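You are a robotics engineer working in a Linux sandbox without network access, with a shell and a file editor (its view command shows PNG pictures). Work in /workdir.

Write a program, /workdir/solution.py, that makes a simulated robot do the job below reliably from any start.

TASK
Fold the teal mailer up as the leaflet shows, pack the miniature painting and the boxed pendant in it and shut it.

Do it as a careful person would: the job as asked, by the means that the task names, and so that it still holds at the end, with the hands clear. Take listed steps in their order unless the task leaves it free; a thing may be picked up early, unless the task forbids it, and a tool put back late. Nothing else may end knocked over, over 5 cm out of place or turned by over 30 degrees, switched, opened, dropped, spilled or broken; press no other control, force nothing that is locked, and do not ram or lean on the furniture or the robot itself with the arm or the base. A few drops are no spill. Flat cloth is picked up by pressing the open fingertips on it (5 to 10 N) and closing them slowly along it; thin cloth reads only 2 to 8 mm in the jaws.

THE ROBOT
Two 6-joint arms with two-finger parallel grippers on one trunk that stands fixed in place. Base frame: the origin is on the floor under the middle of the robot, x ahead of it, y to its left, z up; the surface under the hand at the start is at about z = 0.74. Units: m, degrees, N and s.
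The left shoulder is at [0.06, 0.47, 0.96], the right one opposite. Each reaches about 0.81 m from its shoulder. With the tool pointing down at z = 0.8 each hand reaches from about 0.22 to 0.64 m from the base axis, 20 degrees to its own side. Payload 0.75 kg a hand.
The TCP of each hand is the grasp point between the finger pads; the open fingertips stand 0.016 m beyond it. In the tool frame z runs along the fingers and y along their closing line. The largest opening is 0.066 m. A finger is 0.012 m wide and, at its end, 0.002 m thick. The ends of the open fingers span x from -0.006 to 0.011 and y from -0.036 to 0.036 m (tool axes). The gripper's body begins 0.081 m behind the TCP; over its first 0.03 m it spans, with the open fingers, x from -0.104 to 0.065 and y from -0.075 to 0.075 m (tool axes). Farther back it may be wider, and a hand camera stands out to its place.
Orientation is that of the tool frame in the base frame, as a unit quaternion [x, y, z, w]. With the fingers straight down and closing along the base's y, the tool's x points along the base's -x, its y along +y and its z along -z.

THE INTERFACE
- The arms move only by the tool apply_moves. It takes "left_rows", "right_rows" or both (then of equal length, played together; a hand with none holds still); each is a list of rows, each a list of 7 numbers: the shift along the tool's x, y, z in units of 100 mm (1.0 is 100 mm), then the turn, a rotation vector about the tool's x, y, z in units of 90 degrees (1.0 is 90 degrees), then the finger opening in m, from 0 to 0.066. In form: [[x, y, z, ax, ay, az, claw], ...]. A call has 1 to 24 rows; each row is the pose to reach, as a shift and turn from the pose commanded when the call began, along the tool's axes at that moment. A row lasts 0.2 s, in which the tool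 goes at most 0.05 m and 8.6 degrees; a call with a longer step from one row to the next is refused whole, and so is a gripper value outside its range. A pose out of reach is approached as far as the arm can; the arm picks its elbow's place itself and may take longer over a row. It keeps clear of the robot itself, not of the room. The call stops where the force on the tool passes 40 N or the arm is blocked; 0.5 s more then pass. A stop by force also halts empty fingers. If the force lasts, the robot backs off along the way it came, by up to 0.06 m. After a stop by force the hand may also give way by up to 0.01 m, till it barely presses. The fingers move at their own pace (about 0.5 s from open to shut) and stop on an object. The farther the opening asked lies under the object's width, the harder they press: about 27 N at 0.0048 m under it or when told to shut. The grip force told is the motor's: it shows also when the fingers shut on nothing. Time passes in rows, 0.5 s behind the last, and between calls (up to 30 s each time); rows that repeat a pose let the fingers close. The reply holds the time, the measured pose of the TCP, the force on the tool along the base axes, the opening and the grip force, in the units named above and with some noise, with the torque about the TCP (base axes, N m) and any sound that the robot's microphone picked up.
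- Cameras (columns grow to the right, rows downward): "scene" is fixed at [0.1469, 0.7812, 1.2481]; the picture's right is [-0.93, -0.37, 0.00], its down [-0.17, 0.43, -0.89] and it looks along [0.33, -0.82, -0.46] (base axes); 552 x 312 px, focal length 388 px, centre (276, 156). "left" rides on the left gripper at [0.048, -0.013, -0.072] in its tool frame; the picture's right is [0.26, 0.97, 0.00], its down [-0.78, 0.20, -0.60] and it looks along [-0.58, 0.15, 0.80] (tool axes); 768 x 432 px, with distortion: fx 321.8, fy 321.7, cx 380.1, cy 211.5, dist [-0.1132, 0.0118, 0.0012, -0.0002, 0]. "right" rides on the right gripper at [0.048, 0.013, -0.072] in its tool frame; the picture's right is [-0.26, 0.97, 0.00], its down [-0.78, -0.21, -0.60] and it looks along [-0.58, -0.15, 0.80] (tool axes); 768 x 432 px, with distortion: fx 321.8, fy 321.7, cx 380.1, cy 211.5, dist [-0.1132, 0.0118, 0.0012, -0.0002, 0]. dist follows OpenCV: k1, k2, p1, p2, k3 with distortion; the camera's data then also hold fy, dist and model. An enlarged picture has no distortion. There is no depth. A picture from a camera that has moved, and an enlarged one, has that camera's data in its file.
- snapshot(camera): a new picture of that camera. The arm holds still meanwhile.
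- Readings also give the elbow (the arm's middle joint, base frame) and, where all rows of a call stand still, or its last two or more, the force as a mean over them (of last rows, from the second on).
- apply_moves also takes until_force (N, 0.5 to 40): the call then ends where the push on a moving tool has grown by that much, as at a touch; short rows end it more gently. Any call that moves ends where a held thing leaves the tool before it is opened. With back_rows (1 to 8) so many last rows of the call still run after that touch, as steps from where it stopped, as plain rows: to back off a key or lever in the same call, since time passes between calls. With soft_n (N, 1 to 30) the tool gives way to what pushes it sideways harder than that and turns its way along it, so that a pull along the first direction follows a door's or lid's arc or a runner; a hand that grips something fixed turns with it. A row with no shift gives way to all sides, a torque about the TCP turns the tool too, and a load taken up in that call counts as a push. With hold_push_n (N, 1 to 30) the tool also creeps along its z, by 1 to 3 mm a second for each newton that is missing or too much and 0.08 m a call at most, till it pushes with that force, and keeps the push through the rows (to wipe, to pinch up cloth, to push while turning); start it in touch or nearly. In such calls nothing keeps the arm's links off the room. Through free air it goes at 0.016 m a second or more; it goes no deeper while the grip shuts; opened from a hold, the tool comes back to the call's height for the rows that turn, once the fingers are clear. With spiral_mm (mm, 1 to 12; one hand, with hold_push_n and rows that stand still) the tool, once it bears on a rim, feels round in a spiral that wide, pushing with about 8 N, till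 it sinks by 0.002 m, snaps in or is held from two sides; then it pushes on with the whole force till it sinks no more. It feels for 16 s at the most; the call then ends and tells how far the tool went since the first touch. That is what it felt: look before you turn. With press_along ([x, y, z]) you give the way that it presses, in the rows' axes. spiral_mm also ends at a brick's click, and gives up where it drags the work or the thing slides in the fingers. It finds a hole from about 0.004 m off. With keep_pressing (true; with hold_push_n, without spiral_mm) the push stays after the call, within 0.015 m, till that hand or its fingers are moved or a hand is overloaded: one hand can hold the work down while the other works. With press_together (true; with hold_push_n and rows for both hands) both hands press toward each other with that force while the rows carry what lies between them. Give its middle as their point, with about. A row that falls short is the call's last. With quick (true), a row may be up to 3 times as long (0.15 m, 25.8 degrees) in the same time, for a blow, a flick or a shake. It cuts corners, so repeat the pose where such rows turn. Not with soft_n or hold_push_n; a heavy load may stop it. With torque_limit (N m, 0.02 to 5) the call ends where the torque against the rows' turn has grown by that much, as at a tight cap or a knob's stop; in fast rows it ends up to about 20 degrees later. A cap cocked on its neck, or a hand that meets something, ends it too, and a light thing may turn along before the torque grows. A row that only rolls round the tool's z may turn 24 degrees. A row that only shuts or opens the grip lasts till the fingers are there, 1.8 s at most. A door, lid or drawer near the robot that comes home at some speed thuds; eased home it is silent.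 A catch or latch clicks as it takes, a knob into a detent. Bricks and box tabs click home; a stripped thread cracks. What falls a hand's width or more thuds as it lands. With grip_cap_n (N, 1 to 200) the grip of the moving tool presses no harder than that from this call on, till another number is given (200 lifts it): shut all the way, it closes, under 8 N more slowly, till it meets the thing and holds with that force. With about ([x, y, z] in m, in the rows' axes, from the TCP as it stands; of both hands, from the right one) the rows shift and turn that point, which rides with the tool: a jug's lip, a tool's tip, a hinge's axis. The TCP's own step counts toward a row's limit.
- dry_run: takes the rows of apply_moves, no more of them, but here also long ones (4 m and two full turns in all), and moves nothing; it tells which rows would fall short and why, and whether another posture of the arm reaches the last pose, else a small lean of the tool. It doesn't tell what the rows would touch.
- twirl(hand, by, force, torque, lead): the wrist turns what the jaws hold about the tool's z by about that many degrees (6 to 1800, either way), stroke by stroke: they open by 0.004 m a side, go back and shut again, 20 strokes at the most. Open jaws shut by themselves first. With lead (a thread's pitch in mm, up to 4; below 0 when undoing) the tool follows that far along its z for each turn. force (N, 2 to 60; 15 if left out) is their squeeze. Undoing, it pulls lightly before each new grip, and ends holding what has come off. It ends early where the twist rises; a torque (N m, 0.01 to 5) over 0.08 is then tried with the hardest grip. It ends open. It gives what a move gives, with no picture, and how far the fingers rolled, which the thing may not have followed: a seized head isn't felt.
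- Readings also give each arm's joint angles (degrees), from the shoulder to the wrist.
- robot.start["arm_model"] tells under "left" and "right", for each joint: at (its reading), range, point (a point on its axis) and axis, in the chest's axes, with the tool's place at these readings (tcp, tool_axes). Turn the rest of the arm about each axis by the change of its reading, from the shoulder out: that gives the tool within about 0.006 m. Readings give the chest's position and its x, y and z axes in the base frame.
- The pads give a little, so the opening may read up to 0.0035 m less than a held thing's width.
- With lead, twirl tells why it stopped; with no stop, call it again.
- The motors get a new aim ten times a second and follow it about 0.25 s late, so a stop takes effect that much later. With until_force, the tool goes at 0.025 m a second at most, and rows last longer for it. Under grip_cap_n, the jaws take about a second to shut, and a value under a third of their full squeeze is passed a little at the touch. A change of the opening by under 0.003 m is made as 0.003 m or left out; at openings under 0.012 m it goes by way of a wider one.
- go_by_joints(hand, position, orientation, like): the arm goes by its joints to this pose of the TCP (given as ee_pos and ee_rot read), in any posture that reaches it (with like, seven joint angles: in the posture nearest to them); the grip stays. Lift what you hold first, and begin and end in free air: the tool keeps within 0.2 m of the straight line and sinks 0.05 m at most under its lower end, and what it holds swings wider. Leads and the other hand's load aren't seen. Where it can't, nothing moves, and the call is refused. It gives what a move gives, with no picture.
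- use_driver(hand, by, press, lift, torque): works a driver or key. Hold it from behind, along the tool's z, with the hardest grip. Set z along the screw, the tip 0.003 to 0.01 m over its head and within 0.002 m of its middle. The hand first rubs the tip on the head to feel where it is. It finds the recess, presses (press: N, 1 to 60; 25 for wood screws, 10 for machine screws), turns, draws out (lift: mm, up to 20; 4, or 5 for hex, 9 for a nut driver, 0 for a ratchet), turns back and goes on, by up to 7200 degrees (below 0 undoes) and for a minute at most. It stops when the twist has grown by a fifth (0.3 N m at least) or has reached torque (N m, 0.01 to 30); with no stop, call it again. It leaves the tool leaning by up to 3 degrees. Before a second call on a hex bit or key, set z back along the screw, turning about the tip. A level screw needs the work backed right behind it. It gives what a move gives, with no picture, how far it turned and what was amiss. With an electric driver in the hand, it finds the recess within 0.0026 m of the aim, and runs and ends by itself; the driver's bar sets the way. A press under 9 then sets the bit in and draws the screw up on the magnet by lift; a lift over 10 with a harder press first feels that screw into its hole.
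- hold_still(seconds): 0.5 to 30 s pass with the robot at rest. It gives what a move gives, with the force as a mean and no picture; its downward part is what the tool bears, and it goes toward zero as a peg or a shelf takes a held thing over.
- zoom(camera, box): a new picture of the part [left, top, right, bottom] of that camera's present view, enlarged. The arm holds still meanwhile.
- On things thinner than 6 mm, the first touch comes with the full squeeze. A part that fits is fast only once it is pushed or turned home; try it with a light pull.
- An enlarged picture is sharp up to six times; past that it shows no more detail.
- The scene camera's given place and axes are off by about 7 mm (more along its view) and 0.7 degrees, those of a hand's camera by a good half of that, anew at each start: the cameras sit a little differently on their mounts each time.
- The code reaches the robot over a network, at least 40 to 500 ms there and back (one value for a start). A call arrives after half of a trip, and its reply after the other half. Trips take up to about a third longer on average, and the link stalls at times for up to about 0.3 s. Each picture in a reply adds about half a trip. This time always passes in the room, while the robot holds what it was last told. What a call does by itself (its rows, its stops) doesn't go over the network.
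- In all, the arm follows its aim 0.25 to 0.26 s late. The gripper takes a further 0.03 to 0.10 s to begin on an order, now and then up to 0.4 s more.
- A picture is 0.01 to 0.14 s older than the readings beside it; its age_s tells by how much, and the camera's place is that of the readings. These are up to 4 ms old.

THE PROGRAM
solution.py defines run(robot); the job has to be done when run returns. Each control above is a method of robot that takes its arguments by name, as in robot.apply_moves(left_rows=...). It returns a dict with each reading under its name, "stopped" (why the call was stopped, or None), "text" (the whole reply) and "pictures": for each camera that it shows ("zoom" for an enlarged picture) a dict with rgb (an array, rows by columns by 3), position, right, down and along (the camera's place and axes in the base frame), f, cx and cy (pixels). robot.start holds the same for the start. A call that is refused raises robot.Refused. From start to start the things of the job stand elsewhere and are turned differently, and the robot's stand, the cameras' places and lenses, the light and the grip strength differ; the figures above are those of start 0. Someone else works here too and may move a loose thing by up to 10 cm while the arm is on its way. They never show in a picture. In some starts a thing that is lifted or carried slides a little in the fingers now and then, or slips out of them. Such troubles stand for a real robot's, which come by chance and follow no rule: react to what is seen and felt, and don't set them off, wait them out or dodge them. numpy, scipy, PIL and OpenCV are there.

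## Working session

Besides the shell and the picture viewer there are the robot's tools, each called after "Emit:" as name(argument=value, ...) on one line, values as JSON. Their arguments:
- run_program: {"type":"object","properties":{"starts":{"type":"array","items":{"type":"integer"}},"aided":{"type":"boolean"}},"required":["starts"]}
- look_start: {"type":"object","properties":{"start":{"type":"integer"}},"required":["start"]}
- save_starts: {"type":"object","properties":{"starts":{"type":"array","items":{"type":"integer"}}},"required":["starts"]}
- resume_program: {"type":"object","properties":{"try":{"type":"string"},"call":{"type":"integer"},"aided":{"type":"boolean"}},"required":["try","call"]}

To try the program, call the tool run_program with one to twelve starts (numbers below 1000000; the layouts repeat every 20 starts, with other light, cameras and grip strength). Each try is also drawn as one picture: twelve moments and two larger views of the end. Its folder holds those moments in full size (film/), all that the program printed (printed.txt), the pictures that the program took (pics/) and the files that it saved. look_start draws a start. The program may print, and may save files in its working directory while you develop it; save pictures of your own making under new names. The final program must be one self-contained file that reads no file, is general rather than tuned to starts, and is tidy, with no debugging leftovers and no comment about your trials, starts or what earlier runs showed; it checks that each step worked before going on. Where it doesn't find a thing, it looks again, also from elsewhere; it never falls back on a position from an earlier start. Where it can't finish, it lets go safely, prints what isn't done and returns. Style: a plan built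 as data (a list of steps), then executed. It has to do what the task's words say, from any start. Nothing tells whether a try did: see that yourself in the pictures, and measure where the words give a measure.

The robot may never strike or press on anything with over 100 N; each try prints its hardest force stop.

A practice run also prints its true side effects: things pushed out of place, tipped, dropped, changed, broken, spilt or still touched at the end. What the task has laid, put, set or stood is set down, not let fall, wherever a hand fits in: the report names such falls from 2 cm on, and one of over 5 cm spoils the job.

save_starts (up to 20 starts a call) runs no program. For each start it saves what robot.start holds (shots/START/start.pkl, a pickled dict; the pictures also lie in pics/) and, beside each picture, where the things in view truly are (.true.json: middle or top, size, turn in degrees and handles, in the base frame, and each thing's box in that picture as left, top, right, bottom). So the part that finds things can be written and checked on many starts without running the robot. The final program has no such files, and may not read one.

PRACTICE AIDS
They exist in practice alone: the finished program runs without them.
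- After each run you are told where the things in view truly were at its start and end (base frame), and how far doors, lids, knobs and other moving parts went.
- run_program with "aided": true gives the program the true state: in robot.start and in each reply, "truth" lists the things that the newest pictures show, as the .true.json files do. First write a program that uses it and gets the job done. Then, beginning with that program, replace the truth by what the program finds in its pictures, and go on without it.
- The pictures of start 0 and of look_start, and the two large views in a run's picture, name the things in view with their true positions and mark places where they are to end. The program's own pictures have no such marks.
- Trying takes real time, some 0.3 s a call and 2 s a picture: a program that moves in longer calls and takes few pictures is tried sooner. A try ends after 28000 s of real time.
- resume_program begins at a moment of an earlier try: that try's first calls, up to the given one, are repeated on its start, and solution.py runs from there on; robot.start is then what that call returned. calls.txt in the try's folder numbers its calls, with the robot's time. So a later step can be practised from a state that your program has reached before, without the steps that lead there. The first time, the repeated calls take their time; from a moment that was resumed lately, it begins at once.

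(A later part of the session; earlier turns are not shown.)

```bash
cd /workdir; cat dev/see.py
```

```text
def rectangle(x0, x1, y0, y1):
    return [(x0, y0), (x1, y0), (x1, y1), (x0, y1)]


def mailer_parts():
    """name: (parent, a point of the hinge, its axis, outline), in mm on the flat blank; x to its right, y to its lid."""
    tuck = [(72.4, 209.1), (72.4, 238), (70, 251), (63, 259), (52, 263)]
    parts = {'base': (None, None, None, rectangle(-89.1, 89.1, -52.2, 52.4)),
             'front wall': ('base', (0, -51.4), (-1, 0), rectangle(-85.8, 85.8, -110.4, -50.6)),
             'back wall': ('base', (0, 51.6), (1, 0), rectangle(-85.8, 85.8, 50.8, 111.2)),
             'lid': ('back wall', (0, 110.4), (1, 0), rectangle(-78, 78, 109.6, 210.7)),
             'tuck flap': ('lid', (0, 209.9), (1, 0), tuck + [(-x, y) for x, y in tuck[::-1]])}
    ear = [(84.2, 54.3), (130, 54.3), (132.6, 57.5), (132.6, 93), (106.5, 107), (84.2, 108.5)]
    for side, word in HAND_OF.items():
        for name, parent, x, outline in (
                ('front ear', 'front wall', 85, [(x, -y) for x, y in ear]),
                ('back ear', 'back wall', 85, ear),
                ('outer wall', 'base', 88.3, rectangle(87.5, 148, -53, 53)),
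                ('wall top', f'{word} outer wall', 147.2, rectangle(146.4, 155, -49, 49)),
                ('inner wall', f'{word} wall top', 154.2, [(153.4, -48.7), (211.1, -46), (211.1, 46), (153.4, 48.7)]),
                ('lid wing', 'lid', 77.2, [(76.4, 112), (90, 115), (100, 121.6), (110, 131.5), (120, 144.5),
                                           (126.9, 155), (126.9, 185.5), (76.4, 204.3)])):
            parts[f'{word} {name}'] = (parent, (side * x, 0), (0, -side), [(side * x, y) for x, y in outline])
    return parts


def teal(r, g, b):
    return (g - r > 0.1 * (g + r) + 10) & (b < 1.3 * g) & (g < 1.4 * b), g - r


def purple(r, g, b):
    return (b - g > 0.08 * (b + g) + 5) & (r > 0.95 * g) & (b > 1.08 * r), b - g


def pink(r, g, b):
    return (b - g > 0.02 * (b + g) + 3) & (r > 1.12 * g) & (r >= b), b - g


def disc(size):
    return cv2.getStructuringElement(cv2.MORPH_ELLIPSE, (size, size))


def unit(v):
    return v / np.maximum(np.linalg.norm(v, axis=-1, keepdims=True), 1e-12)


def sample(image, uv, outside=0):
    flat = np.clip(uv.reshape(-1, 2), -9, 9999).astype(np.float32)
    out = [cv2.remap(image, part[None], None, cv2.INTER_LINEAR, borderValue=outside)[0]
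           for part in np.split(flat, range(30000, len(flat), 30000)) if len(part)]
    return np.concatenate(out or [np.zeros(0)]).reshape(uv.shape[:-1])


class View:
    """A picture and where it was taken from."""

    def __init__(self, picture, trim, hand=None):
        self.picture, self.trim, self.side = picture, trim, hand.side if hand else 0
        self.q = hand.q if hand else None
        self.f = picture['f']
        self.slip = np.zeros(6)     # this picture's own shift and turn, beyond the trim
        self.rgb = cv2.GaussianBlur(np.asarray(picture['rgb'], np.float32), (0, 0), 0.7).transpose(2, 0, 1)
        r, g, b = self.rgb
        grey = ((abs(r - g) < 0.06 * (r + g) + 7) & (abs(g - b) < 0.08 * (g + b) + 7) & (r - b < 0.07 * (r + b) + 4)
                & (g < 125))
        self.machine = cv2.dilate(cv2.morphologyEx(grey.astype(np.uint8), cv2.MORPH_OPEN, disc(9)), disc(5)) > 0
        self.maps = {}
        self.settle()

    def settle(self, slip=None):
        """Work out the camera's place and axes, and how they change with its trim and slip."""
        if slip is not None:
            self.slip[:] = slip
        place = np.array(self.picture['position'], float)
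        axes = Rot.from_matrix(np.array([self.picture[k] for k in ('right', 'down', 'along')]).T).as_matrix()
        R, self.motion = np.eye(3), np.zeros((6, 18))
        if self.side:
            (p0, R0), (p, R, points, joints) = forward(self.side, self.q), chain(self.side, self.q, self.trim)
            place, axes = p + R @ R0.T @ (place - p0), R @ R0.T @ axes
            self.motion[:, :6] = np.c_[np.cross(joints, place - points), joints].T
            self.motion[:, 6:12] = np.eye(6)
            self.motion[:3, 9:12] = np.cross(np.eye(3), place - points[0]).T
        self.motion[:3, 12:15] = self.motion[3:, 15:] = R
        self.place = place + R @ self.trim[12:15] + self.slip[:3]
        self.axes = rotation(self.slip[3:]) @ rotation(R @ self.trim[15:]) @ axes

    def pixels(self, points):
        x, y, z = np.moveaxis((points - self.place) @ self.axes, -1, 0)
        x, y = x / np.maximum(z, 1e-3), y / np.maximum(z, 1e-3)
        k1, k2, p1, p2, k3 = self.picture.get('dist', np.zeros(5))
        r2 = np.minimum(x * x + y * y, 4)
        k = 1 + r2 * (k1 + r2 * (k2 + r2 * k3))
        x, y = x * k + 2 * p1 * x * y + p2 * (r2 + 2 * x * x), y * k + p1 * (r2 + 2 * y * y) + 2 * p2 * x * y
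        return np.stack([self.f * x + self.picture['cx'] - 0.5,
                         self.picture.get('fy', self.f) * y + self.picture['cy'] - 0.5], -1)

    def shows(self, colour):
        """Per pixel: 1 in this colour, -1 not, 0 where something may hide it; and the colour's slopes."""
        if colour not in self.maps:
            mask, level = colour(*self.rgb)
            hidden = self.machine
            if colour is not teal:
                mask = cv2.morphologyEx(mask.astype(np.uint8), cv2.MORPH_CLOSE, disc(9)) > 0
            self.maps[colour] = (np.where(mask, 1, np.where(hidden, 0, -1)).astype(np.float32),
                                 *(cv2.Sobel(level, cv2.CV_32F, *d) / 8 for d in ((1, 0), (0, 1))))
        return self.maps[colour]


class Thing:
    """Convex plates hinged to one another, standing on the table. State: x, y, yaw and each hinge's angle."""

    def __init__(self, name, colour, thickness, parts, cut=False):
        self.name, self.colour, self.parts, self.names = name, colour, parts, list(parts)
        self.thickness, self.floor = thickness / 1000, TABLE
        self.state = np.zeros(2 + len(parts))
        outlines = [cv2.convexHull(np.float32(part[3]))[:, 0].astype(float) / 1000 for part in parts.values()]

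        def inside(p, outline):
            return cv2.pointPolygonTest(np.float32(outline * 1000), tuple(p * 1000), False) > 0

        self.moves = np.eye(len(parts), dtype=bool)     # [part, hinge]: whether that hinge carries that part
        self.planes, rims, face = [], [], []
        for i, (outline, (parent, *_)) in enumerate(zip(outlines, parts.values())):
            if parent:
                self.moves[i] |= self.moves[self.names.index(parent)]
            planes = [(0, 0, 1, self.thickness, 1), (0, 0, -1, 0, 1)]
            for a, b in zip(outline, np.roll(outline, -1, 0)):
                d, n = unit(b - a), max(1, round(np.linalg.norm(b - a) / (0.005 if cut else 0.002)))
                crease = any(inside((a + b) / 2, other) for other in outlines if other is not outline)
                planes.append((d[1], -d[0], 0, d[1] * a[0] - d[0] * a[1], crease or not cut))
                rims += [(i, *(a + (b - a) * (k + 0.5) / n), z, *d, 0) for k in range(n) for z in (0, self.thickness)]
            self.planes.append(np.array(planes, float))
            step = 0.016 if cut else 0.008
            grid = np.mgrid[-0.3:0.3:step, -0.3:0.3:step].reshape(2, -1).T + step / 2
            grid = grid[(grid @ self.planes[i][2:, :2].T < self.planes[i][2:, 3]).all(1)]
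            face += [(i, *p, z) for p in grid for z in ((self.thickness,) if cut else (0, self.thickness))]
        self.rims, self.face = np.array(rims), np.array(face)

    @property
    def centre(self):
        return np.array([*self.state[:2], self.floor])

    @property
    def yaw(self):
        return np.degrees(self.state[2])

    def __getitem__(self, name):
        return np.degrees(self.state[2 + self.names.index(name)])

    def bend(self, hinges, deg):
        self.state[[2 + self.names.index(name) for name in hinges]] = np.radians(deg)

    def point(self, name, x, y):
        """Where this point (mm on the flat blank) of that part's underside is."""
        return self.placed(np.array([[self.names.index(name), x / 1000, y / 1000, 0]]))[0]

    def frames(self):
        """Each part's axes and origin, and a point and the direction of its hinge (of the first: the upright)."""
        R, t, point, axis = [rot_z(self.state[2])], [self.centre], [self.centre], [np.array([0, 0, 1.0])]
        for (parent, pivot, way, _), angle in zip(list(self.parts.values())[1:], self.state[3:]):
            k, pivot, way = self.names.index(parent), np.array([*np.divide(pivot, 1000), self.thickness / 2]), np.array([*way, 0.0])
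            point.append(t[k] + R[k] @ pivot)
            axis.append(R[k] @ way)
            R.append(R[k] @ rotation(way * angle))
            t.append(point[-1] - R[-1] @ pivot)
        return tuple(map(np.array, (R, t, point, axis)))

    def placed(self, rows, frames=None):
        R, t, *_ = frames or self.frames()
        part = rows[:, 0].astype(int)
        return np.einsum('nij,nj->ni', R[part], rows[:, 1:4]) + t[part]

    def cast(self, origin, rays, frames):
        """How far each ray goes till it meets the thing, and whether it meets its colour there."""
        far, coloured = np.full(len(rays), np.inf), np.zeros(len(rays), bool)
        for planes, R, t in zip(self.planes, *frames[:2]):
            normals = planes[:, :3] @ R.T
            toward = normals @ rays.T
            reach = (planes[:, 3] - 5e-5 - normals @ (origin - t))[:, None] / (toward + 1e-12)
            entries = np.where(toward < 0, reach, -np.inf)
            entry = entries.max(0)
            hit = (entry > 0) & (entry < far) & (entry < np.where(toward < 0, np.inf, reach).min(0))
            far[hit], coloured[hit] = entry[hit], planes[entries[:, hit].argmax(0), 4] > 0
        return far, coloured

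    def match(self, view, radius, only=None):
        """For the colour's borders that this view should show: their parts, how many pixels off each is found
        (nan: not found), how that changes with the state and with the camera, and how uncertain it is."""
        frames, (shown, slope_u, slope_v) = self.frames(), view.shows(self.colour)
        rims = self.rims if only is None else self.rims[only[self.rims[:, 0].astype(int)]]
        points = self.placed(rims, frames)
        keep = sample(abs(shown), view.pixels(points)) > (0.5 if radius < 8 else -1)
        rims, points = rims[keep], points[keep]
        part, rays = rims[:, 0].astype(int), unit(points - view.place)
        far = np.linalg.norm(points - view.place, axis=1)
        out = unit(np.cross(rays, np.einsum('nij,nj->ni', frames[0][part], rims[:, 4:])))
        probes = rays + out * np.array([0, -2.5, -0.8, 0.8, 2.5])[:, None, None] / view.f
        met, coloured = (a.reshape(5, -1) for a in self.cast(view.place, probes.reshape(-1, 3), frames))
        keep = ((met[0] > far - 0.001) & (coloured[1] == coloured[2]) & (coloured[2] != coloured[3])
                & (coloured[3] == coloured[4]) & (far > 0.03))
        part, points, far, out = part[keep], points[keep], far[keep], (out * np.where(coloured[1], 1, -1)[:, None])[keep]

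        uv = view.pixels(points)
        way = view.pixels(points + out * far[:, None] / view.f) - uv
        steps = np.arange(-radius - 3, radius + 4)
        line = uv[:, None] + way[:, None] * steps[:, None]
        seen, gu, gv = (sample(image, line) for image in (shown, slope_u, slope_v))
        fall = -(gu * way[:, :1] + gv * way[:, 1:])
        before, peak, after = fall[:, 2:-4], fall[:, 3:-3], fall[:, 4:-2]
        found = ((peak >= before) & (peak > after) & (peak > 3) & (seen[:, 1:-5] > 0) & (seen[:, 5:-1] < -0.3)
                 & (peak > 0.75 * np.hypot(gu, gv)[:, 3:-3] * np.linalg.norm(way, axis=1)[:, None]))
        offsets = steps[3:-3] + 0.5 * (before - after) / np.minimum(before - 2 * peak + after, -1e-6)
        nearest = np.where(found, abs(offsets), np.inf).argmin(1)
        offset = np.where(found.any(1), offsets[np.arange(len(uv)), nearest], np.nan)
        keep = found.any(1) | (abs(seen[:, radius:radius + 7]).min(1) > 0.01) & (abs(seen[:, radius:radius + 7]).mean(1) > 0.7)

        pull = out * view.f / far[:, None]
        by_turns = np.einsum('ni,nki->nk', pull, np.cross(frames[3], points[:, None] - frames[2])) * self.moves[part]
        by_camera = -np.c_[pull, np.cross(points - view.place, pull)]
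        return [a[keep] for a in (part, offset, np.c_[pull[:, :2], by_turns], by_camera, np.hypot(0.5, 0.0005 * view.f / far))]

    def evidence(self, views, only=None, radius=3):
        """How many border points are found where they should be, and how many are looked for."""
        matches = [self.match(view, radius, only) for view in views]
        return sum((abs(m[1]) < radius - 2 + 1.5 * m[4]).sum() for m in matches), sum(len(m[1]) for m in matches)

    def search(self, views, reach, step, swing, stride):
        """Move to the place within reach (m) and swing (degrees) that covers most of the colour; tell how well."""
        points = self.placed(self.face) - self.centre
        shifts = np.mgrid[-reach:reach + 1e-6:step, -reach:reach + 1e-6:step, 0:1].reshape(3, -1).T
        turns = np.arange(-swing, swing + 1e-6, stride)
        scores = np.array([sum(sample(view.shows(self.colour)[0],
                                      view.pixels(self.centre + shifts[:, None] + points @ yawed(a).T)).mean(1)
                               for view in views) for a in turns])
        scores -= 0.004 * ((shifts ** 2).sum(1) / reach ** 2 + (turns[:, None] / max(swing, 1)) ** 2)
        a, k = np.unravel_index(scores.argmax(), scores.shape)
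        self.state[:3] += [*shifts[k, :2], np.radians(turns[a])]
        return scores.max()

    def carried(self, hinges):
        return self.moves[:, [self.names.index(name) for name in hinges]].any(1)

    def scan(self, views, hinges, low, high, only):
        """Set these hinges to the angle that the pictures bear out best; in doubt, near what they have."""
        scores, angles, expected = [], np.arange(low, high + 1, 3 / len(hinges)), self[hinges[0]]
        for angle in angles:
            self.bend(hinges, angle)
            good, tried = self.evidence(views, only, 5)
            scores.append(good - 0.4 * tried - 0.03 * abs(angle - expected))
        self.bend(hinges, angles[np.argmax(np.convolve(np.pad(scores, 1, 'edge'), [0.5, 1, 0.5], 'valid'))])

    def fit(self, views, spread, radii, slip=(0.0006, 0.15), trims=(), only=None):
        """Fit the state (known to within spread) and these camera trims to the borders; tell the state's spread."""
        n = len(self.state)
        blocks = [self.state, *(trim for trim, _ in trims), *(view.slip for view in views)]
        means = np.r_[self.state, np.zeros(18 * len(trims) + 6 * len(views))]
        prior = np.r_[spread, *(s for _, s in trims), np.tile(np.repeat([slip[0], np.radians(slip[1])], 3), len(views))] ** -2.0
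        for radius in radii:
            rows = []
            for i, view in enumerate(views):
                _, offset, by_state, by_camera, noise = self.match(view, radius, only)
                J = np.zeros((len(offset), len(means)))
                J[:, :n] = by_state
                for k, (trim, _) in enumerate(trims):
                    if trim is view.trim:
                        J[:, n + 18 * k:][:, :18] = by_camera @ view.motion
                J[:, len(means) - 6 * len(views) + 6 * i:][:, :6] = by_camera
                rows.append(np.c_[offset, noise, J][np.isfinite(offset)])
            rows = np.concatenate(rows)
            offset, noise, J, change = rows[:, 0], rows[:, 1], rows[:, 2:], np.zeros(len(means))
            for tolerance in (radius, radius / 2, radius / 4, radius / 6, radius / 6):
                weight = 1 / (1 + ((offset - J @ change) / np.maximum(tolerance, noise)) ** 2) ** 2 / (2 * noise) ** 2
                information = J.T @ (J * weight[:, None]) + np.diag(prior)
                change = np.linalg.solve(information, J.T @ (weight * offset) + prior * (means - np.concatenate(blocks)))
            for block, part in zip(blocks, np.split(change, np.cumsum([len(b) for b in blocks]))):
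                block += part
            for view in views:
                view.settle()
        return np.sqrt(np.diag(np.linalg.inv(information))[:n])


class Item(Thing):
    """A small flat box, to be gripped across its width."""

    def __init__(self, name, colour, width, length, height):
        outline = rectangle(-width / 2, width / 2, -length / 2, length / 2)
        super().__init__(name, colour, height, {'body': (None, None, None, outline)})
        self.width, self.radius = width / 1000, np.hypot(width, length) / 2000
        self.symmetry = 90 if width == length else 180
```

```bash
cd /workdir; cat dev/bench.py
```

```text
ARM_SPREAD = np.r_[np.radians([2, 1, 1, 3.5, 2, 2]), np.repeat([0.004, 0.005, 0.004, 0.007], 3)]
SCENE_SPREAD = np.r_[np.full(12, 1e-4), np.repeat([0.008, 0.012], 3)]
# For the right hand: fingertip (x, distance to its side, height), the camera's heading, where to and how far it leans.
SURVEY_POSES = [((0.32, 0.14, 0.17), 15, 270, 0), ((0.32, 0.15, 0.10), 0, 270, 45), ((0.35, 0.19, 0.10), 75, 345, 45),
                ((0.42, 0.19, 0.14), 165, 180, 45), ((0.46, 0.23, 0.17), 195, 255, 45)]
LOOKOUTS = [(0.32, 0.20, 0.17), (0.28, 0.21, 0.12), (0.38, 0.24, 0.20)]
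ITEM_LOOKOUTS = [(0.30, 0.28, 0.20), (0.30, 0.42, 0.20), (0.42, 0.34, 0.20)]
CELL, CORNER = 0.004, np.array([0.1, -0.62])


def beside(hand, x, y, z):
    return np.array([x, -hand.side * y, TABLE + z])


def leaning(camera, toward, by):
    """Tool axes: fingers down, the camera at this heading, then the whole leant over."""
    return turn(heading(toward + 90), by) @ yawed(camera) @ np.diag([1, -1, -1.0])


def facing(tip, target):
    """Tool axes at which the camera sees the target clear of the fingers."""
    back = tip - target
    toward = np.degrees(np.arctan2(back[1], back[0]))
    return leaning(toward, toward, np.degrees(np.arccos(unit(back)[2])) - 6)


class Frame:
    """The mailer's axes for one hand, in mm and degrees: x toward that hand's side, y toward the lid."""

    def __init__(self, mailer, side):
        self.mailer, self.side = mailer, side

    @property
    def axes(self):
        return yawed(self.mailer.yaw) * [self.side, 1, 1]

    def along(self, *vector):
        return self.axes @ np.ravel(vector)

    def at(self, *point):
        return self.mailer.centre + self.along(*point) / 1000

    def local(self, point):
        return self.axes.T @ (point - self.mailer.centre) * 1000

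    def lean(self, toward, by, camera):
        return self.axes @ leaning(camera, toward, by) * [1, self.side, 1]

    def tool(self, line, back, aside, camera):
        """Closing along this heading, leant back toward it and aside (+90), the camera on that side (1) or not (-1)."""
        return (self.axes @ yawed(line) @ turn([0, 1, 0], back) @ turn([1, 0, 0], -aside) @ leaning(90 * camera, 0, 0)
                * [1, self.side, 1])


class Bench(Arms):
    """The arms, and what the cameras tell of the things before them."""

    def __init__(self, robot):
        super().__init__(robot)
        self.mailer = Thing('mailer', teal, 3, mailer_parts(), cut=True)
        self.items = {item.name: item for item in (Item('miniature painting', purple, 51, 76, 17),
                                                   Item('boxed pendant', pink, 52, 52, 18))}
        for hand in self.hands.values():
            hand.box = Frame(self.mailer, hand.side)
        self.scene_trim = np.zeros(18)
        self.overview = View(robot.start['pictures']['scene'], self.scene_trim)
        self.watching = set()   # hands that wait at a lookout
        self.loose = set()      # hinges that may drift
        self.doubts = {}        # hinges that have been worked: the range in which their angle now lies
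        self.fresh = False      # whether nothing has moved since the last look

    def play(self, paths, **options):
        self.watching -= set(paths)
        self.fresh = False
        super().play(paths, **options)

    def withdraw(self, *hands, lookout=0):
        moves = []
        for hand in hands:
            hand.finger, hand.squeeze = 0, 0.0
            tip = beside(hand, *LOOKOUTS[lookout])
            moves.append((hand, tip, facing(tip, self.mailer.centre * [1, 0.5, 1] + [0.02, 0, 0.03]), OPEN))
        if moves:
            self.fly(*moves)
        self.watching |= set(hands)

    def hand_view(self, hand):
        return View(self.take(self.robot.snapshot(camera=hand.name))['pictures'][hand.name], hand.trim, hand)

    def scene_view(self, thing, margin):
        """The scene camera's picture, enlarged round this thing."""
        uv = self.overview.pixels(thing.placed(thing.rims))
        pad = margin * self.overview.f / np.linalg.norm(thing.centre - self.overview.place)
        size = np.array(self.overview.rgb.shape[:0:-1])
        low = np.clip(uv.min(0) - pad, 0, size - 50)
        box = [int(v) for v in (*low, *np.clip(uv.max(0) + pad, low + 50, size))]
        return View(self.take(self.robot.zoom(camera='scene', box=box))['pictures']['zoom'], self.scene_trim)

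    def find_blank(self, views):
        blank = self.mailer
        blank.state[:3] = 0.4, 0, -np.pi / 2
        blank.search(views, 0.24, 0.03, 180, 12)
        blank.search(views[:1], 0.04, 0.008, 12, 3)
        blank.fit(views[:1], self.spread(), (10, 5, 3))
        good, tried = blank.evidence(views[:1])
        return good > 0.5 * tried > 30

    def calibrate(self, views):
        """Learn the arms' and cameras' errors from pictures of the flat blank; tell whether they all agree."""
        blank, known = self.mailer, self.mailer.state.copy()
        trims = [(hand.trim, ARM_SPREAD) for hand in self.hands.values()] + [(self.scene_trim, SCENE_SPREAD)]

        def agrees(view):
            good, tried = blank.evidence([view])
            return good > 0.7 * tried > 30

        for view in views:
            blank.search([view], 0.056, 0.008, 12, 3)
            angle, seen_at = known[2] - blank.state[2], blank.centre
            blank.state[:] = known
            view.slip[:] = *(blank.centre + rot_z(angle) @ (view.place - seen_at) - view.place), 0, 0, angle
            view.settle()
            blank.fit([view], np.full(len(known), 1e-4), (30, 20, 12, 6, 3), (0.03, 4))
        clear = [view for view in views if agrees(view)]
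        if len(clear) < 7:
            return False
        blank.fit(clear, self.spread(), (4, 4), (0.005, 1), trims)
        blank.fit(clear, self.spread(), (4, 3), (0.0005, 0.15), trims)
        for view in views:
            view.settle(None if view in clear else 0)
        blank.fit(views, self.spread(), (8, 4, 3), (0.0005, 0.15), trims)
        self.overview.settle(0)
        sound = [view.side for view in views if agrees(view) and np.linalg.norm(view.slip[:3]) < 0.003]
        return 0 in sound and min(sound.count(side) for side in HAND_OF) >= 4

    def map_table(self, views):
        """Find the table's near edge, and for each place on it how far the bare top goes on."""
        grid = np.dstack([*(np.mgrid[:175, :310] * CELL + CORNER[:, None, None]), np.full((175, 310), TABLE)])
        covered = np.zeros(grid.shape[:2], np.uint8)
        for thing in (self.mailer, *self.items.values()):
            for part in range(len(thing.names)):
                cells = (thing.placed(thing.rims[thing.rims[:, 0] == part])[:, 1::-1] - CORNER[::-1]) / CELL
                cv2.fillConvexPoly(covered, cv2.convexHull(np.int32(cells.round())), 1)
        covered = covered > 0
        near = ~covered & (np.linalg.norm(grid - self.mailer.centre - [0.05, 0, 0], axis=2) < 0.25)
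        bare, seen = 0, 1e-6
        for view in views:
            uv = view.pixels(grid)
            r, g, b = (sample(channel, uv) for channel in view.rgb)
            shown = sample(1 - np.float32(view.machine), uv) > 0.99
            if (shown & near).sum() > 300:
                warmth = (r - b) / (r + g + b + 1)
                weight = shown / ((grid - view.place) ** 2).sum(2)
                bare, seen = bare + weight * (warmth > 0.55 * np.median(warmth[shown & near])), seen + weight
        blocked = cv2.morphologyEx(np.uint8((bare < 0.45 * seen) & ~covered), cv2.MORPH_OPEN, np.ones((5, 5)))
        _, labels, stats, _ = cv2.connectedComponentsWithStats(blocked)
        blocked = (labels > 0) & (stats[labels, cv2.CC_STAT_AREA] > 300)
        self.edge = CORNER[0] + CELL * np.median(blocked[:, 80:230].argmin(0))
        blocked[grid[..., 0] < self.edge + 0.05] = False
        self.room = cv2.distanceTransform(np.uint8(~blocked), cv2.DIST_L2, 5) * CELL

    def room_at(self, points):
        return sample(self.room, ((points[..., :2] - CORNER) / CELL)[..., ::-1])

    def spread(self):
        return np.r_[0.02, 0.02, 0.1, [0.07 if name in self.loose else 0.003 for name in self.mailer.names[1:]]]

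    def doubt(self, hinges, expected, low, high):
        """Note that these hinges are about to be worked."""
        self.mailer.bend(hinges, expected)
        self.doubts[tuple(hinges)] = low, high
        self.loose |= set(hinges)

    def read_mailer(self, views):
        """Bring the mailer's state into line with these pictures, if they show it."""
        mailer, before, slip = self.mailer, self.mailer.state.copy(), (0.001, 0.2)
        open_hinges = [name for hinges in self.doubts for name in hinges]
        sure = ~mailer.carried(open_hinges)
        for search in (None, (0.024, 0.004, 8, 2), (0.13, 0.01, 40, 5)):
            if search:
                mailer.search(views, *search)
            mailer.fit(views, self.spread(), (12, 6, 3), slip, only=sure)
            good, tried = mailer.evidence(views, sure)
            if good > 0.6 * tried > 25:
                break
            mailer.state[:] = before
            for view in views:
                view.settle(0)
        else:
            return False
        for hinges in sorted(self.doubts, key=lambda names: mailer.names.index(names[0])):
            open_hinges = [name for name in open_hinges if name not in hinges]
            mailer.scan(views, hinges, *self.doubts[hinges], mailer.carried(hinges) & ~mailer.carried(open_hinges))
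        mailer.fit(views, self.spread(), (6, 3), slip)
        self.doubts = {}
        return True

    def look(self):
        """Find the mailer and its angles anew, from other lookouts too if need be."""
        for lookout in range(len(LOOKOUTS)):
            if self.fresh:
                return
            watchers = [hand for hand in self.hands.values() if hand in self.watching]
            if lookout:
                self.withdraw(*watchers, lookout=lookout)
            views = [self.scene_view(self.mailer, 0.12 if lookout else 0.04), *map(self.hand_view, watchers)]
            self.fresh = self.read_mailer(views)
        if not self.fresh:
            raise Trouble('the mailer cannot be made out')

    def read_item(self, item, views, reach):
        """Find the item within this reach of where it was, on the table or in the mailer."""
        before = item.state.copy()
        item.search(views, reach, 0.012, item.symmetry / 2, 30)
        item.search(views, 0.012, 0.003, 24, 6)
        inside = (abs(self.hands[1].box.local(item.centre)[:2]) < [85, 52]).all()
        item.floor = TABLE + self.mailer.thickness * inside
        item.fit(views, [0.01, 0.01, 0.2], (16, 8, 4), (0.001, 0.2))
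        good, tried = item.evidence(views, radius=4)
        if good > 0.45 * tried > 15:
            return True
        item.state[:] = before
        return False

    def find(self, item):
        """Look for the item where it was, then all over the table from several places."""
        if self.read_item(item, [self.scene_view(item, 0.12)], 0.12):
            return
        views, free = [], list(self.watching)
        for place in ITEM_LOOKOUTS:
            self.fly(*[(hand, beside(hand, *place), leaning(180, 0, 0), OPEN) for hand in free])
            views += map(self.hand_view, free)
            found = self.find_anywhere(item, views)
            if found:
                break
        self.withdraw(*free)
        if not found:
            raise Trouble(f'the {item.name} cannot be found')

    def find_anywhere(self, item, views):
        for y in sorted((0.36, 0, -0.36), key=lambda y: abs(y - item.state[1])):
            item.state[:2] = 0.39, y
            if self.read_item(item, views, 0.204):
                return True
        return False
```

```bash
cd /workdir; sed -n 1,380p dev/job.py
```

```text
X, Y, Z = np.eye(3)
FRONT_HINGE, BACK_HINGE = ((0, -51.4, 1.5), -X), ((0, 51.6, 1.5), X)
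SIDE_HINGE, INNER_HINGE = ((88.3, 0, 1.5), -Y), ((149, 0, 1.5), -Y)
# Ways to pin the mailer with one hand: its lean, its opening, and its way down to the spot, which is the last point.
HOLDS = {'front': ((49, 36, 175), 0.0, [(100, 0, 110), (6, 22, 60), (6, 22, 12), (6, 22, 3)]),
         'middle': ((-40, 4, 56), 0.0, [(120, -10, 120), (2, -4, 80), (2, -4, 12), (2, -4, 3)]),
         'wall': ((12, 39, 137), 0.0, [(160, -15, 120), (122, -12, 50), (122, -12, 12), (122, -12, 3)]),
         'inside': ((-35, 10, 89), 0.0, [(190, -15, 130), (56, -14, 90), (46, -10, 12), (46, -10, 3)]),
         'box': ((270, 17, 90), 0.05, [(130, -40, 150), (9, -24, 90), (9, -3, 12), (9, 0, 3)])}
DRAG_SPOTS = [(118, 0), (118, 35), (118, -35), (103, 76), (103, -76), (55, 150)]
# Where the wrists (of the hand that lifts the lid, and of the other) and the lowest parts of the hands get to
# while the front and back wall are raised.
LEAD_WRISTS = [(154, 187, 216), (89, 118, 178), (170, -70, 290)]
OTHER_WRISTS = [(-13, -13, 215), (-32, -60, 250), (-100, -15, 240)]
LOW_PARTS = [(-7, -160), (-62, -160)]


def swung(hinge, point, deg):
    origin, axis = hinge
    return origin + turn(axis, deg) @ (np.array(point, float) - origin)


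def posed(points, poses):
    """These points (mm, mailer frame) at each pose (x, y, yaw) of the mailer."""
    c, s = np.cos(poses[..., 2:]), np.sin(poses[..., 2:])
    x, y, z = np.divide([(*p, 0)[:3] for p in points], 1000).T
    return np.stack([poses[..., :1] + c * x - s * y, poses[..., 1:2] + s * x + c * y, TABLE + z + 0 * c], -1)


def up(deg):
    """Along a flap that is tipped this far from upright toward the front."""
    return np.array([0, -sin(deg), cos(deg)])


def side_hinges(hand):
    return [f'{hand.name} {part}' for part in ('outer wall', 'wall top', 'inner wall')]


class Job(Bench):
    """The steps of the job, and the tests that tell whether each is done."""

    def __init__(self, robot):
        super().__init__(robot)
        self.outline = np.unique(self.mailer.rims[::6, 1:3] * 1000, axis=0)
        self.surveyed, self.lead = False, 1
        self.holder = self.holding = None
        self.places, self.parking, self.slots, self.clicked = {}, {}, {}, set()

    # Getting ready

    def survey(self):
        hands = list(self.hands.values())
        for trim in (self.scene_trim, *(hand.trim for hand in hands)):
            trim[:] = 0
        for hand in hands:
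            hand.restart(hand.command)
        self.overview = View(self.take(self.robot.snapshot(camera='scene'))['pictures']['scene'], self.scene_trim)
        first = [self.overview, *map(self.hand_view, hands)]
        if not self.find_blank(first):
            raise Trouble('the flat mailer cannot be found')
        shift = np.clip(0.6 * (self.mailer.centre - [0.35, 0, TABLE]), [0, -0.05, 0], [0.04, 0.05, 0])
        views = []
        for tip, camera, toward, by in SURVEY_POSES:
            self.fly(*[(hand, beside(hand, *tip) + shift, leaning(hand.side * camera + 180, hand.side * toward, by), OPEN)
                       for hand in hands])
            views += map(self.hand_view, hands)
        views.append(self.scene_view(self.mailer, 0.04))
        if not self.calibrate(views):
            raise Trouble('the pictures of the mailer do not agree')
        for hand in hands:
            hand.restart(hand.command)
        for view in first:
            view.settle(0)
        self.withdraw(*hands)
        for item in self.items.values():
            if not self.find_anywhere(item, first + views[:2]):
                self.find(item)
        self.map_table(first + views)
        self.choose_places()
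        self.surveyed = True

    def choose_places(self):
        """Where the mailer is to lie while its walls are raised and afterwards, clear of all else and within reach."""
        home = np.array([max(0.355, self.edge + 0.06), 0, -np.pi / 2])
        poses = home + np.mgrid[-0.05:0.021:0.005, -0.1:0.101:0.01, -0.5:0.51:0.05].reshape(3, -1).T
        scores = {}
        for lead in (1, -1):
            reach = [np.linalg.norm(posed(np.multiply(wrists, [lead, 1, 1]), poses) - shoulder(side), axis=2).max(1)
                     for side, wrists in ((lead, LEAD_WRISTS), (-lead, OTHER_WRISTS))]
            margins = [0.585 - np.maximum(*reach), self.room_at(posed(self.outline, poses)).min(1) - 0.012,
                       posed(np.multiply(LOW_PARTS, [lead, 1]), poses)[..., 0].min(1) - 0.165,
                       poses[:, 0] - self.edge - 0.05]
            scores[lead] = np.min(margins, 0).clip(None, 0.006) - 0.02 * np.linalg.norm((poses - home) * [1, 1, 0.2], axis=1)
        self.lead = max(scores, key=lambda lead: scores[lead].max())
        self.places = {'flat': poses[scores[self.lead].argmax()], 'home': home}
        for item, slot in zip(sorted(self.items.values(), key=lambda item: item.state[1]), (31, -31)):
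            self.slots[item] = slot

    def route(self, place):
        """Poses on the mailer's way there, bowed toward the robot as far as other things call for."""
        start, t = self.mailer.state[:3], np.linspace(0, 1, 23)[:, None]
        routes = np.array([start + (self.places[place] - start) * t - np.sin(np.pi * t) * [bow, 0, 0]
                           for bow in np.arange(0, 0.061, 0.01)])
        room = self.room_at(posed(self.outline, routes)).min(2)[:, 1:-1].clip(0, 0.018)
        return routes[(room.sum(1) * (place == 'flat')).round(3).argmax()]

    def clearance(self, points, item):
        """How far the item, at these places, keeps from where the mailer and the fingers still have to go."""
        walls_up = self.mailer['back wall'] > 45
        poses = self.route('home') if walls_up else np.r_[self.route('flat'), [self.places['home']]]
        swept = posed([p for p in self.outline if p[1] < 110 or not walls_up], poses).reshape(-1, 3)
        fingers = posed([(x, y) for x in (-262, -230, 230, 262) for y in (-30, 0)], self.places['home'])
        return np.linalg.norm(points[:, None, :2] - np.r_[swept, fingers][:, :2], axis=2).min(1) - item.radius

    def is_clear(self, name):
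        item = self.items[name]
        self.look()
        self.find(item)
        return self.clearance(item.centre[None], item)[0] > 0.006

    def parking_place(self, item):
        side = np.sign(item.state[1])
        spots = np.mgrid[0.34:0.46:0.01, 0.26:0.48:0.01, TABLE:1].reshape(3, -1).T * [1, side, 1]
        margins = [self.clearance(spots, item) - 0.012, self.room_at(spots) - item.radius, spots[:, 0] - self.edge - 0.055]
        return spots[(np.min(margins, 0).clip(None, 0.008) - 0.02 * np.linalg.norm(spots - [0.38, 0, TABLE], axis=1)).argmax()]

    def move_aside(self, name):
        item = self.items[name]
        hand = self.hands[-1 if item.state[1] > 0 else 1]
        place, R = self.parking_place(item), leaning(180, 0, 0)
        self.pick(hand, item, R)
        self.go(hand, (hand.aim() + 0.012 * Z,), speed=0.006)
        self.fly((hand, place + 0.018 * Z, R))
        self.set_down(hand, place)
        self.go(hand, (place + 0.08 * Z,), speed=0.02)
        self.withdraw(hand)

    def pick(self, hand, item, R):
        """Grip the item with the tool leant as in R, and turned as little from R as will do."""
        def grip():
            turned = np.degrees(item.state[2] - np.arctan2(R[1, 1], R[0, 1]))
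            return yawed((turned + item.symmetry / 2) % item.symmetry - item.symmetry / 2) @ R

        hand.finger = 0
        self.fly((hand, item.centre + 0.11 * Z, grip(), OPEN))
        for _ in range(4):
            before = item.centre
            if not self.read_item(item, [self.hand_view(hand), self.scene_view(item, 0.1)], 0.12):
                raise Trouble(f'the {item.name} is not under the hand')
            near = np.linalg.norm(item.centre - before) < 0.008
            if near and hand.aim()[2] < item.floor + 0.05:
                break
            self.fly((hand, item.centre + (0.04 if near else 0.11) * Z, grip()))
        else:
            raise Trouble(f'the {item.name} does not keep still')
        self.go(hand, (item.centre + 0.03 * Z, grip()), (item.centre + 0.006 * Z,), speed=0.008)
        hand.squeeze = 0.02
        self.go(hand, (None, None, item.width), rest=3)
        if not -0.007 < hand.opening - item.width < 0.003:
            raise Trouble(f'the {item.name} is not in the fingers')
        hand.load = item

    def set_down(self, hand, place):
        self.go(hand, (place + 0.005 * Z,), speed=0.004, rest=1)
        item, hand.load, hand.squeeze = hand.load, None, 0.0
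        item.state[:3] = *place[:2], np.arctan2(*hand.goal[1][1::-1, 1])
        self.go(hand, (None, None, item.width + 0.008), rest=2)

    def lies_at(self, place):
        self.look()
        off = self.mailer.state[:3] - self.places[place]
        return np.hypot(*off[:2]) < 0.008 and abs(off[2]) < 0.055

    def drag(self, place):
        """Slide the mailer along under a fingertip of each hand."""
        self.release()
        route, walls_up = self.route(place), self.mailer['back wall'] > 45
        route = route[abs(route[:, 2] - route[0, 2]) < 0.62]
        spots = [(side * x, y) for x, y in DRAG_SPOTS[:1 if walls_up else None] for side in HAND_OF]
        tracks = posed(spots, route).transpose(1, 0, 2) + 0.003 * Z
        margin = {side: np.minimum(tracks[..., 0] - 0.27,
                                   0.57 - np.linalg.norm(tracks + [0, -0.09 * side, 0.2] - shoulder(side), axis=2)).min(1)
                  for side in HAND_OF}
        apart = (tracks[:, None, :, 1] - tracks[None, :, :, 1]).min(2)
        score = np.minimum(np.minimum.outer(margin[-1], margin[1]), apart - 0.14).clip(None, 0.01) + 0.01 * apart
        paths = {}
        for hand, k in zip(self.hands.values(), np.unravel_index(score.argmax(), score.shape)):
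            way = unit(np.gradient(tracks[k], axis=0))
            paths[hand] = [(p, yawed(np.degrees(pose[2]) + 90 if walls_up else 0) @ leaning(180, -90 * hand.side, 25), 0.0,
                            5.3 * d - 12 * Z) for p, d, pose in zip(tracks[k], way, route)]
            hand.finger = 0
        for height in (0.06, 0.012):
            self.fly(*[(hand, stops[0][0] + height * Z, *stops[0][1:3]) for hand, stops in paths.items()])
        if self.has_shifted():
            raise Trouble('the mailer has been moved')
        self.play({hand: hand.path([stops[0][:1], (None, None, None, -12 * Z)], 0.005, rest=1) for hand, stops in paths.items()})
        self.play({hand: hand.path(stops[:1], 1) for hand, stops in paths.items()})
        self.play({hand: stops + [(*stops[-1][:3], -12 * Z)] for hand, stops in paths.items()})
        self.mailer.state[:3] = route[-1]
        self.play({hand: hand.path([(None,), (hand.aim() + 0.07 * Z,)]) for hand in paths})
        self.withdraw(*paths)

    def has_shifted(self):
        before = self.mailer.state[:3].copy()
        self.look()
        return np.linalg.norm((self.mailer.state[:3] - before) * [1, 1, 0.12]) > 0.007

    # Holding and pushing

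    def worker(self, side, hold):
        """The hand on this side, once the other one pins the mailer."""
        hand, (lean, gap, way) = self.hands[-side], HOLDS[hold]
        if (self.holder, self.holding) != (hand, hold):
            self.release()
            self.look()
            box, hand.finger = hand.box, 0
            self.fly((hand, box.at(way[0]), box.lean(*lean), gap))
            self.fly((hand, box.at(way[1])))
            if self.has_shifted():
                self.fly((hand, box.at(way[1]), box.lean(*lean)))
            self.fly((hand, box.at(way[2])))
            self.go(hand, (box.at(way[3]),), speed=0.005)
            self.go(hand, (None, None, None, -22 * Z), rest=1)
            self.holder, self.holding = hand, hold
        self.look()
        if np.linalg.norm(hand.box.local(hand.tip())[:2] - way[3][:2]) > 12:
            raise Trouble('the holding finger is not on its spot')
        return self.hands[side]

    def release(self):
        hand, self.holder = self.holder, None
        if hand:
            self.go(hand, (None,), *[(hand.box.at(point),) for point in HOLDS[self.holding][2][2::-1]])
            self.withdraw(hand)

    def braced(self, hand, *stops, speed):
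        """Go through the stops while the holding hand leans against the push."""
        paths, holder = {hand: hand.path(stops, speed)}, self.holder
        if holder:
            paths[holder] = [(holder.aim(), holder.goal[1], holder.gap, np.r_[-0.7 * push[:2], holder.push[2]])
                             for *_, push in paths[hand]]
        self.play(paths)

    def track(self, hand, stops, speed, most):
        """Go through the stops, adding what force was missing at the one before."""
        extra = np.zeros(3)
        for p, R, gap, push in stops:
            self.braced(hand, (p, R, gap, push + extra), speed=speed)
            extra = np.clip(extra + 0.65 * hand.missing_push(), -most, most)
            if np.linalg.norm(hand.tip() - hand.aim()) > 0.016:
                raise Trouble(f'the {hand.name} hand is held up')

    def catch(self, hand, edge, outward, R, push):
        """Set an open finger down beside a flap's edge and press it against the edge."""
        box, out, edge = hand.box, 7 * heading(outward), np.array([*edge, 0.0])
        hand.lead_with(R, box.along(out))
        self.fly((hand, box.at(edge + out + 40 * Z), R, OPEN))
        self.fly((hand, box.at(edge + out + 6 * Z)))
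        self.go(hand, (box.at(edge + out - Z), None, None, -3 * Z), speed=0.003)
        self.braced(hand, (box.at(edge - Z), None, None, box.along(push) * min(1, 5 / np.linalg.norm(push)) - 3 * Z),
                    (None, None, None, box.along(push) - 4 * Z), speed=0.03)

    def is_bent(self, name, least):
        self.look()
        return self.mailer[name] >= least

    def is_lifted(self, name, x, y, least):
        self.look()
        return self.mailer.point(name, x, y)[2] >= TABLE + least / 1000

    # The front and back wall

    def crease_front_wall(self):
        hand = self.worker(-self.lead, 'front')
        box, edge, way = hand.box, (32, -110.3, -1), heading(100)
        self.fly((hand, box.at(120, -80, 110), box.tool(270, 4, 0, -1), OPEN))
        self.doubt(['front wall'], 7, 0, 30)
        self.catch(hand, edge[:2], 270, box.tool(270, 4, 0, -1), 13 * way)
        for angle, force in ((8, 13), (16, 13), (22, 12.7), (28, 11.8)):
            self.braced(hand, (box.at(swung(FRONT_HINGE, edge, angle)), None, None, box.along(way) * force), speed=0.004)
        self.braced(hand, (box.at(swung(FRONT_HINGE, edge, 20)),), (box.at(32, -120, 12),), speed=0.005)
        self.go(hand, (box.at(32, -120, 50),))
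        self.withdraw(hand)

    def fold_front_wall(self):
        hand = self.worker(-self.lead, 'front')
        box, start = hand.box, min(self.mailer['front wall'], 55)
        overlap = min(swung(FRONT_HINGE, (32, -110.3, 0), start)[2] - 3, 7)

        def stop(angle):
            point = (swung(FRONT_HINGE, (32, -110.3, 0), angle) - overlap * Z if angle < 90 else
                     swung(FRONT_HINGE, (32, overlap - 108.4, 0), angle))
            force = 2 if angle == start else np.interp(angle, [45, 60, 90, 150], [6, 5, 4.5, 2])
            return (box.at(point), box.tool(270, np.interp(angle, [60, 90], [4, 0]), np.interp(angle, [45, 100], [0, 20]), -1),
                    np.interp(angle, [80, 110], [OPEN, 0.03]), box.along(force * Y))

        p, R, *_ = stop(start)
        hand.lead_with(R, box.along(-Y))
        self.fly((hand, box.at(120, -80, 110), R, OPEN))
        self.fly((hand, p + box.along(0, -0.009, 0.04)))
        self.fly((hand, p + box.along(0, -0.009, 0.006)))
        self.go(hand, (p + box.along(0, -0.008, 0),), speed=0.005)
        self.doubt(['front wall'], 83, 0, 105)
        for angle in np.arange(start, 58, 10):
            self.braced(hand, stop(angle), speed=0.005)
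        self.track(hand, map(stop, (*range(65, 140, 10), 141, 144)), 0.006, 10)
        self.dwell(6)
        self.braced(hand, *[stop(angle)[:3] for angle in (130, 110, 90, 75)], speed=0.01)
        self.go(hand, (hand.aim() + box.along(0, -0.01, 0.05),))
        self.withdraw(hand)

    def behind_lid(self, box, angle, force=0, overlap=15):
        """The stop at which a finger behind the lid wing's edge holds back wall and lid at this angle."""
        point = (swung(BACK_HINGE, (97, 196.8, 0), angle) - overlap * Z if angle < 90 else
                 swung(BACK_HINGE, (97, 196.8 - overlap, 0), angle))
        R = box.tool(np.interp(angle, [10, 70], [70, 90]), np.interp(angle, [0, 25, 50, 90], [6, 10, 10, 0]),
                     np.interp(angle, [20, 90], [-12, -25]), 1)
        return box.at(point), R, OPEN, box.along(heading(np.interp(angle, [20, 70], [248, 262]))) * force

    def reach_behind_lid(self, hand, angle):
        box = hand.box
        p, R, *_ = self.behind_lid(box, angle)
        hand.lead_with(R, box.along(Y))
        self.fly((hand, box.at(200, 60, 130), R, OPEN))
        self.fly((hand, p + box.along(0.05, 0, 0.02)))
        self.fly((hand, p))

    def crease_back_wall(self):
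        hand = self.worker(self.lead, 'middle')
        box, edge, way = hand.box, (95, 197.5, -1), heading(248)
        self.fly((hand, box.at(170, 120, 110), box.tool(70, 6, -12, 1), OPEN))
        self.doubt(['back wall'], 3, 0, 24)
        self.loose.add('lid')
        self.catch(hand, edge[:2], 70, box.tool(70, 6, -12, 1), 9 * way)
        for angle, force in ((8, 9), (16, 9), (22, 9), (28, 8), (33, 7)):
            self.braced(hand, (box.at(swung(BACK_HINGE, edge, angle)), None, None, box.along(way) * force), speed=0.006)
        self.dwell(2)
        self.braced(hand, (box.at(swung(BACK_HINGE, edge, 16)), None, None, box.along(way) * 4), (box.at(100, 208, 28),), speed=0.008)
        self.go(hand, (box.at(130, 205, 70),))
        self.withdraw(hand)

    def lift_back_wall(self):
        hand = self.worker(self.lead, 'middle')
        box, overlap = hand.box, np.clip(1000 * (self.mailer.point('lid', 0, 196.8)[2] - TABLE), 2, 15)
        self.fly((hand, box.at(170, 120, 110), box.tool(70, 6, -12, 1), OPEN))
        self.doubt(['back wall'], 30, 0, 60)
        self.catch(hand, (97, 196.8), 70, box.tool(70, 6, -12, 1), 4 * heading(248))
        for angle in range(15, 80, 10):
            self.braced(hand, self.behind_lid(box, angle, np.interp(angle, [30, 45, 75], [5, 3, 1.5]),
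                                              np.interp(angle, [45, 65], [overlap, 15])), speed=0.008)
        self.braced(hand, *[self.behind_lid(box, angle) for angle in (60, 45, 30)], speed=0.015)
        self.go(hand, (hand.aim() + box.along(0.06, 0, 0.03),))
        self.withdraw(hand)

    def fold_back_wall(self):
        hand = self.worker(self.lead, 'wall')
        box, start = hand.box, min(self.mailer['back wall'], 70)
        self.reach_behind_lid(hand, start - 6)
        self.doubt(['back wall'], 81, 0, 105)
        for angle in (*np.arange(start + 12, 132, 14), 138, 144, 150):
            self.braced(hand, self.behind_lid(box, angle, np.interp(angle, [45, 60, 120, 145], [1, 1.3, 1, 0.5])), speed=0.012)
        self.dwell(6)
        self.braced(hand, *[self.behind_lid(box, angle) for angle in (130, 115, 100, 88, 78)], speed=0.015)
        self.go(hand, (hand.aim() + box.along(0.06, 0, 0.03),))
        self.withdraw(hand)

    def straighten_front_wall(self, side):
        hand = self.worker(side, 'inside')
        box = hand.box
        self.fly((hand, box.at(190, -30, 90), box.lean(-20, 44, -79), 0.0))
        self.fly((hand, box.at(135, -85, 50)))
        self.fly((hand, box.at(76, -82, 28)))
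        self.doubt(['front wall'], 84, 60, 96)
        self.go(hand, (box.at(76, -59, 28), None, None, box.along(2 * Y)), speed=0.006, rest=1)
        self.go(hand, (box.at(76, -80, 28),), (box.at(150, -85, 60),), speed=0.015)
        self.withdraw(hand)

    def straighten_back_wall(self, side):
```

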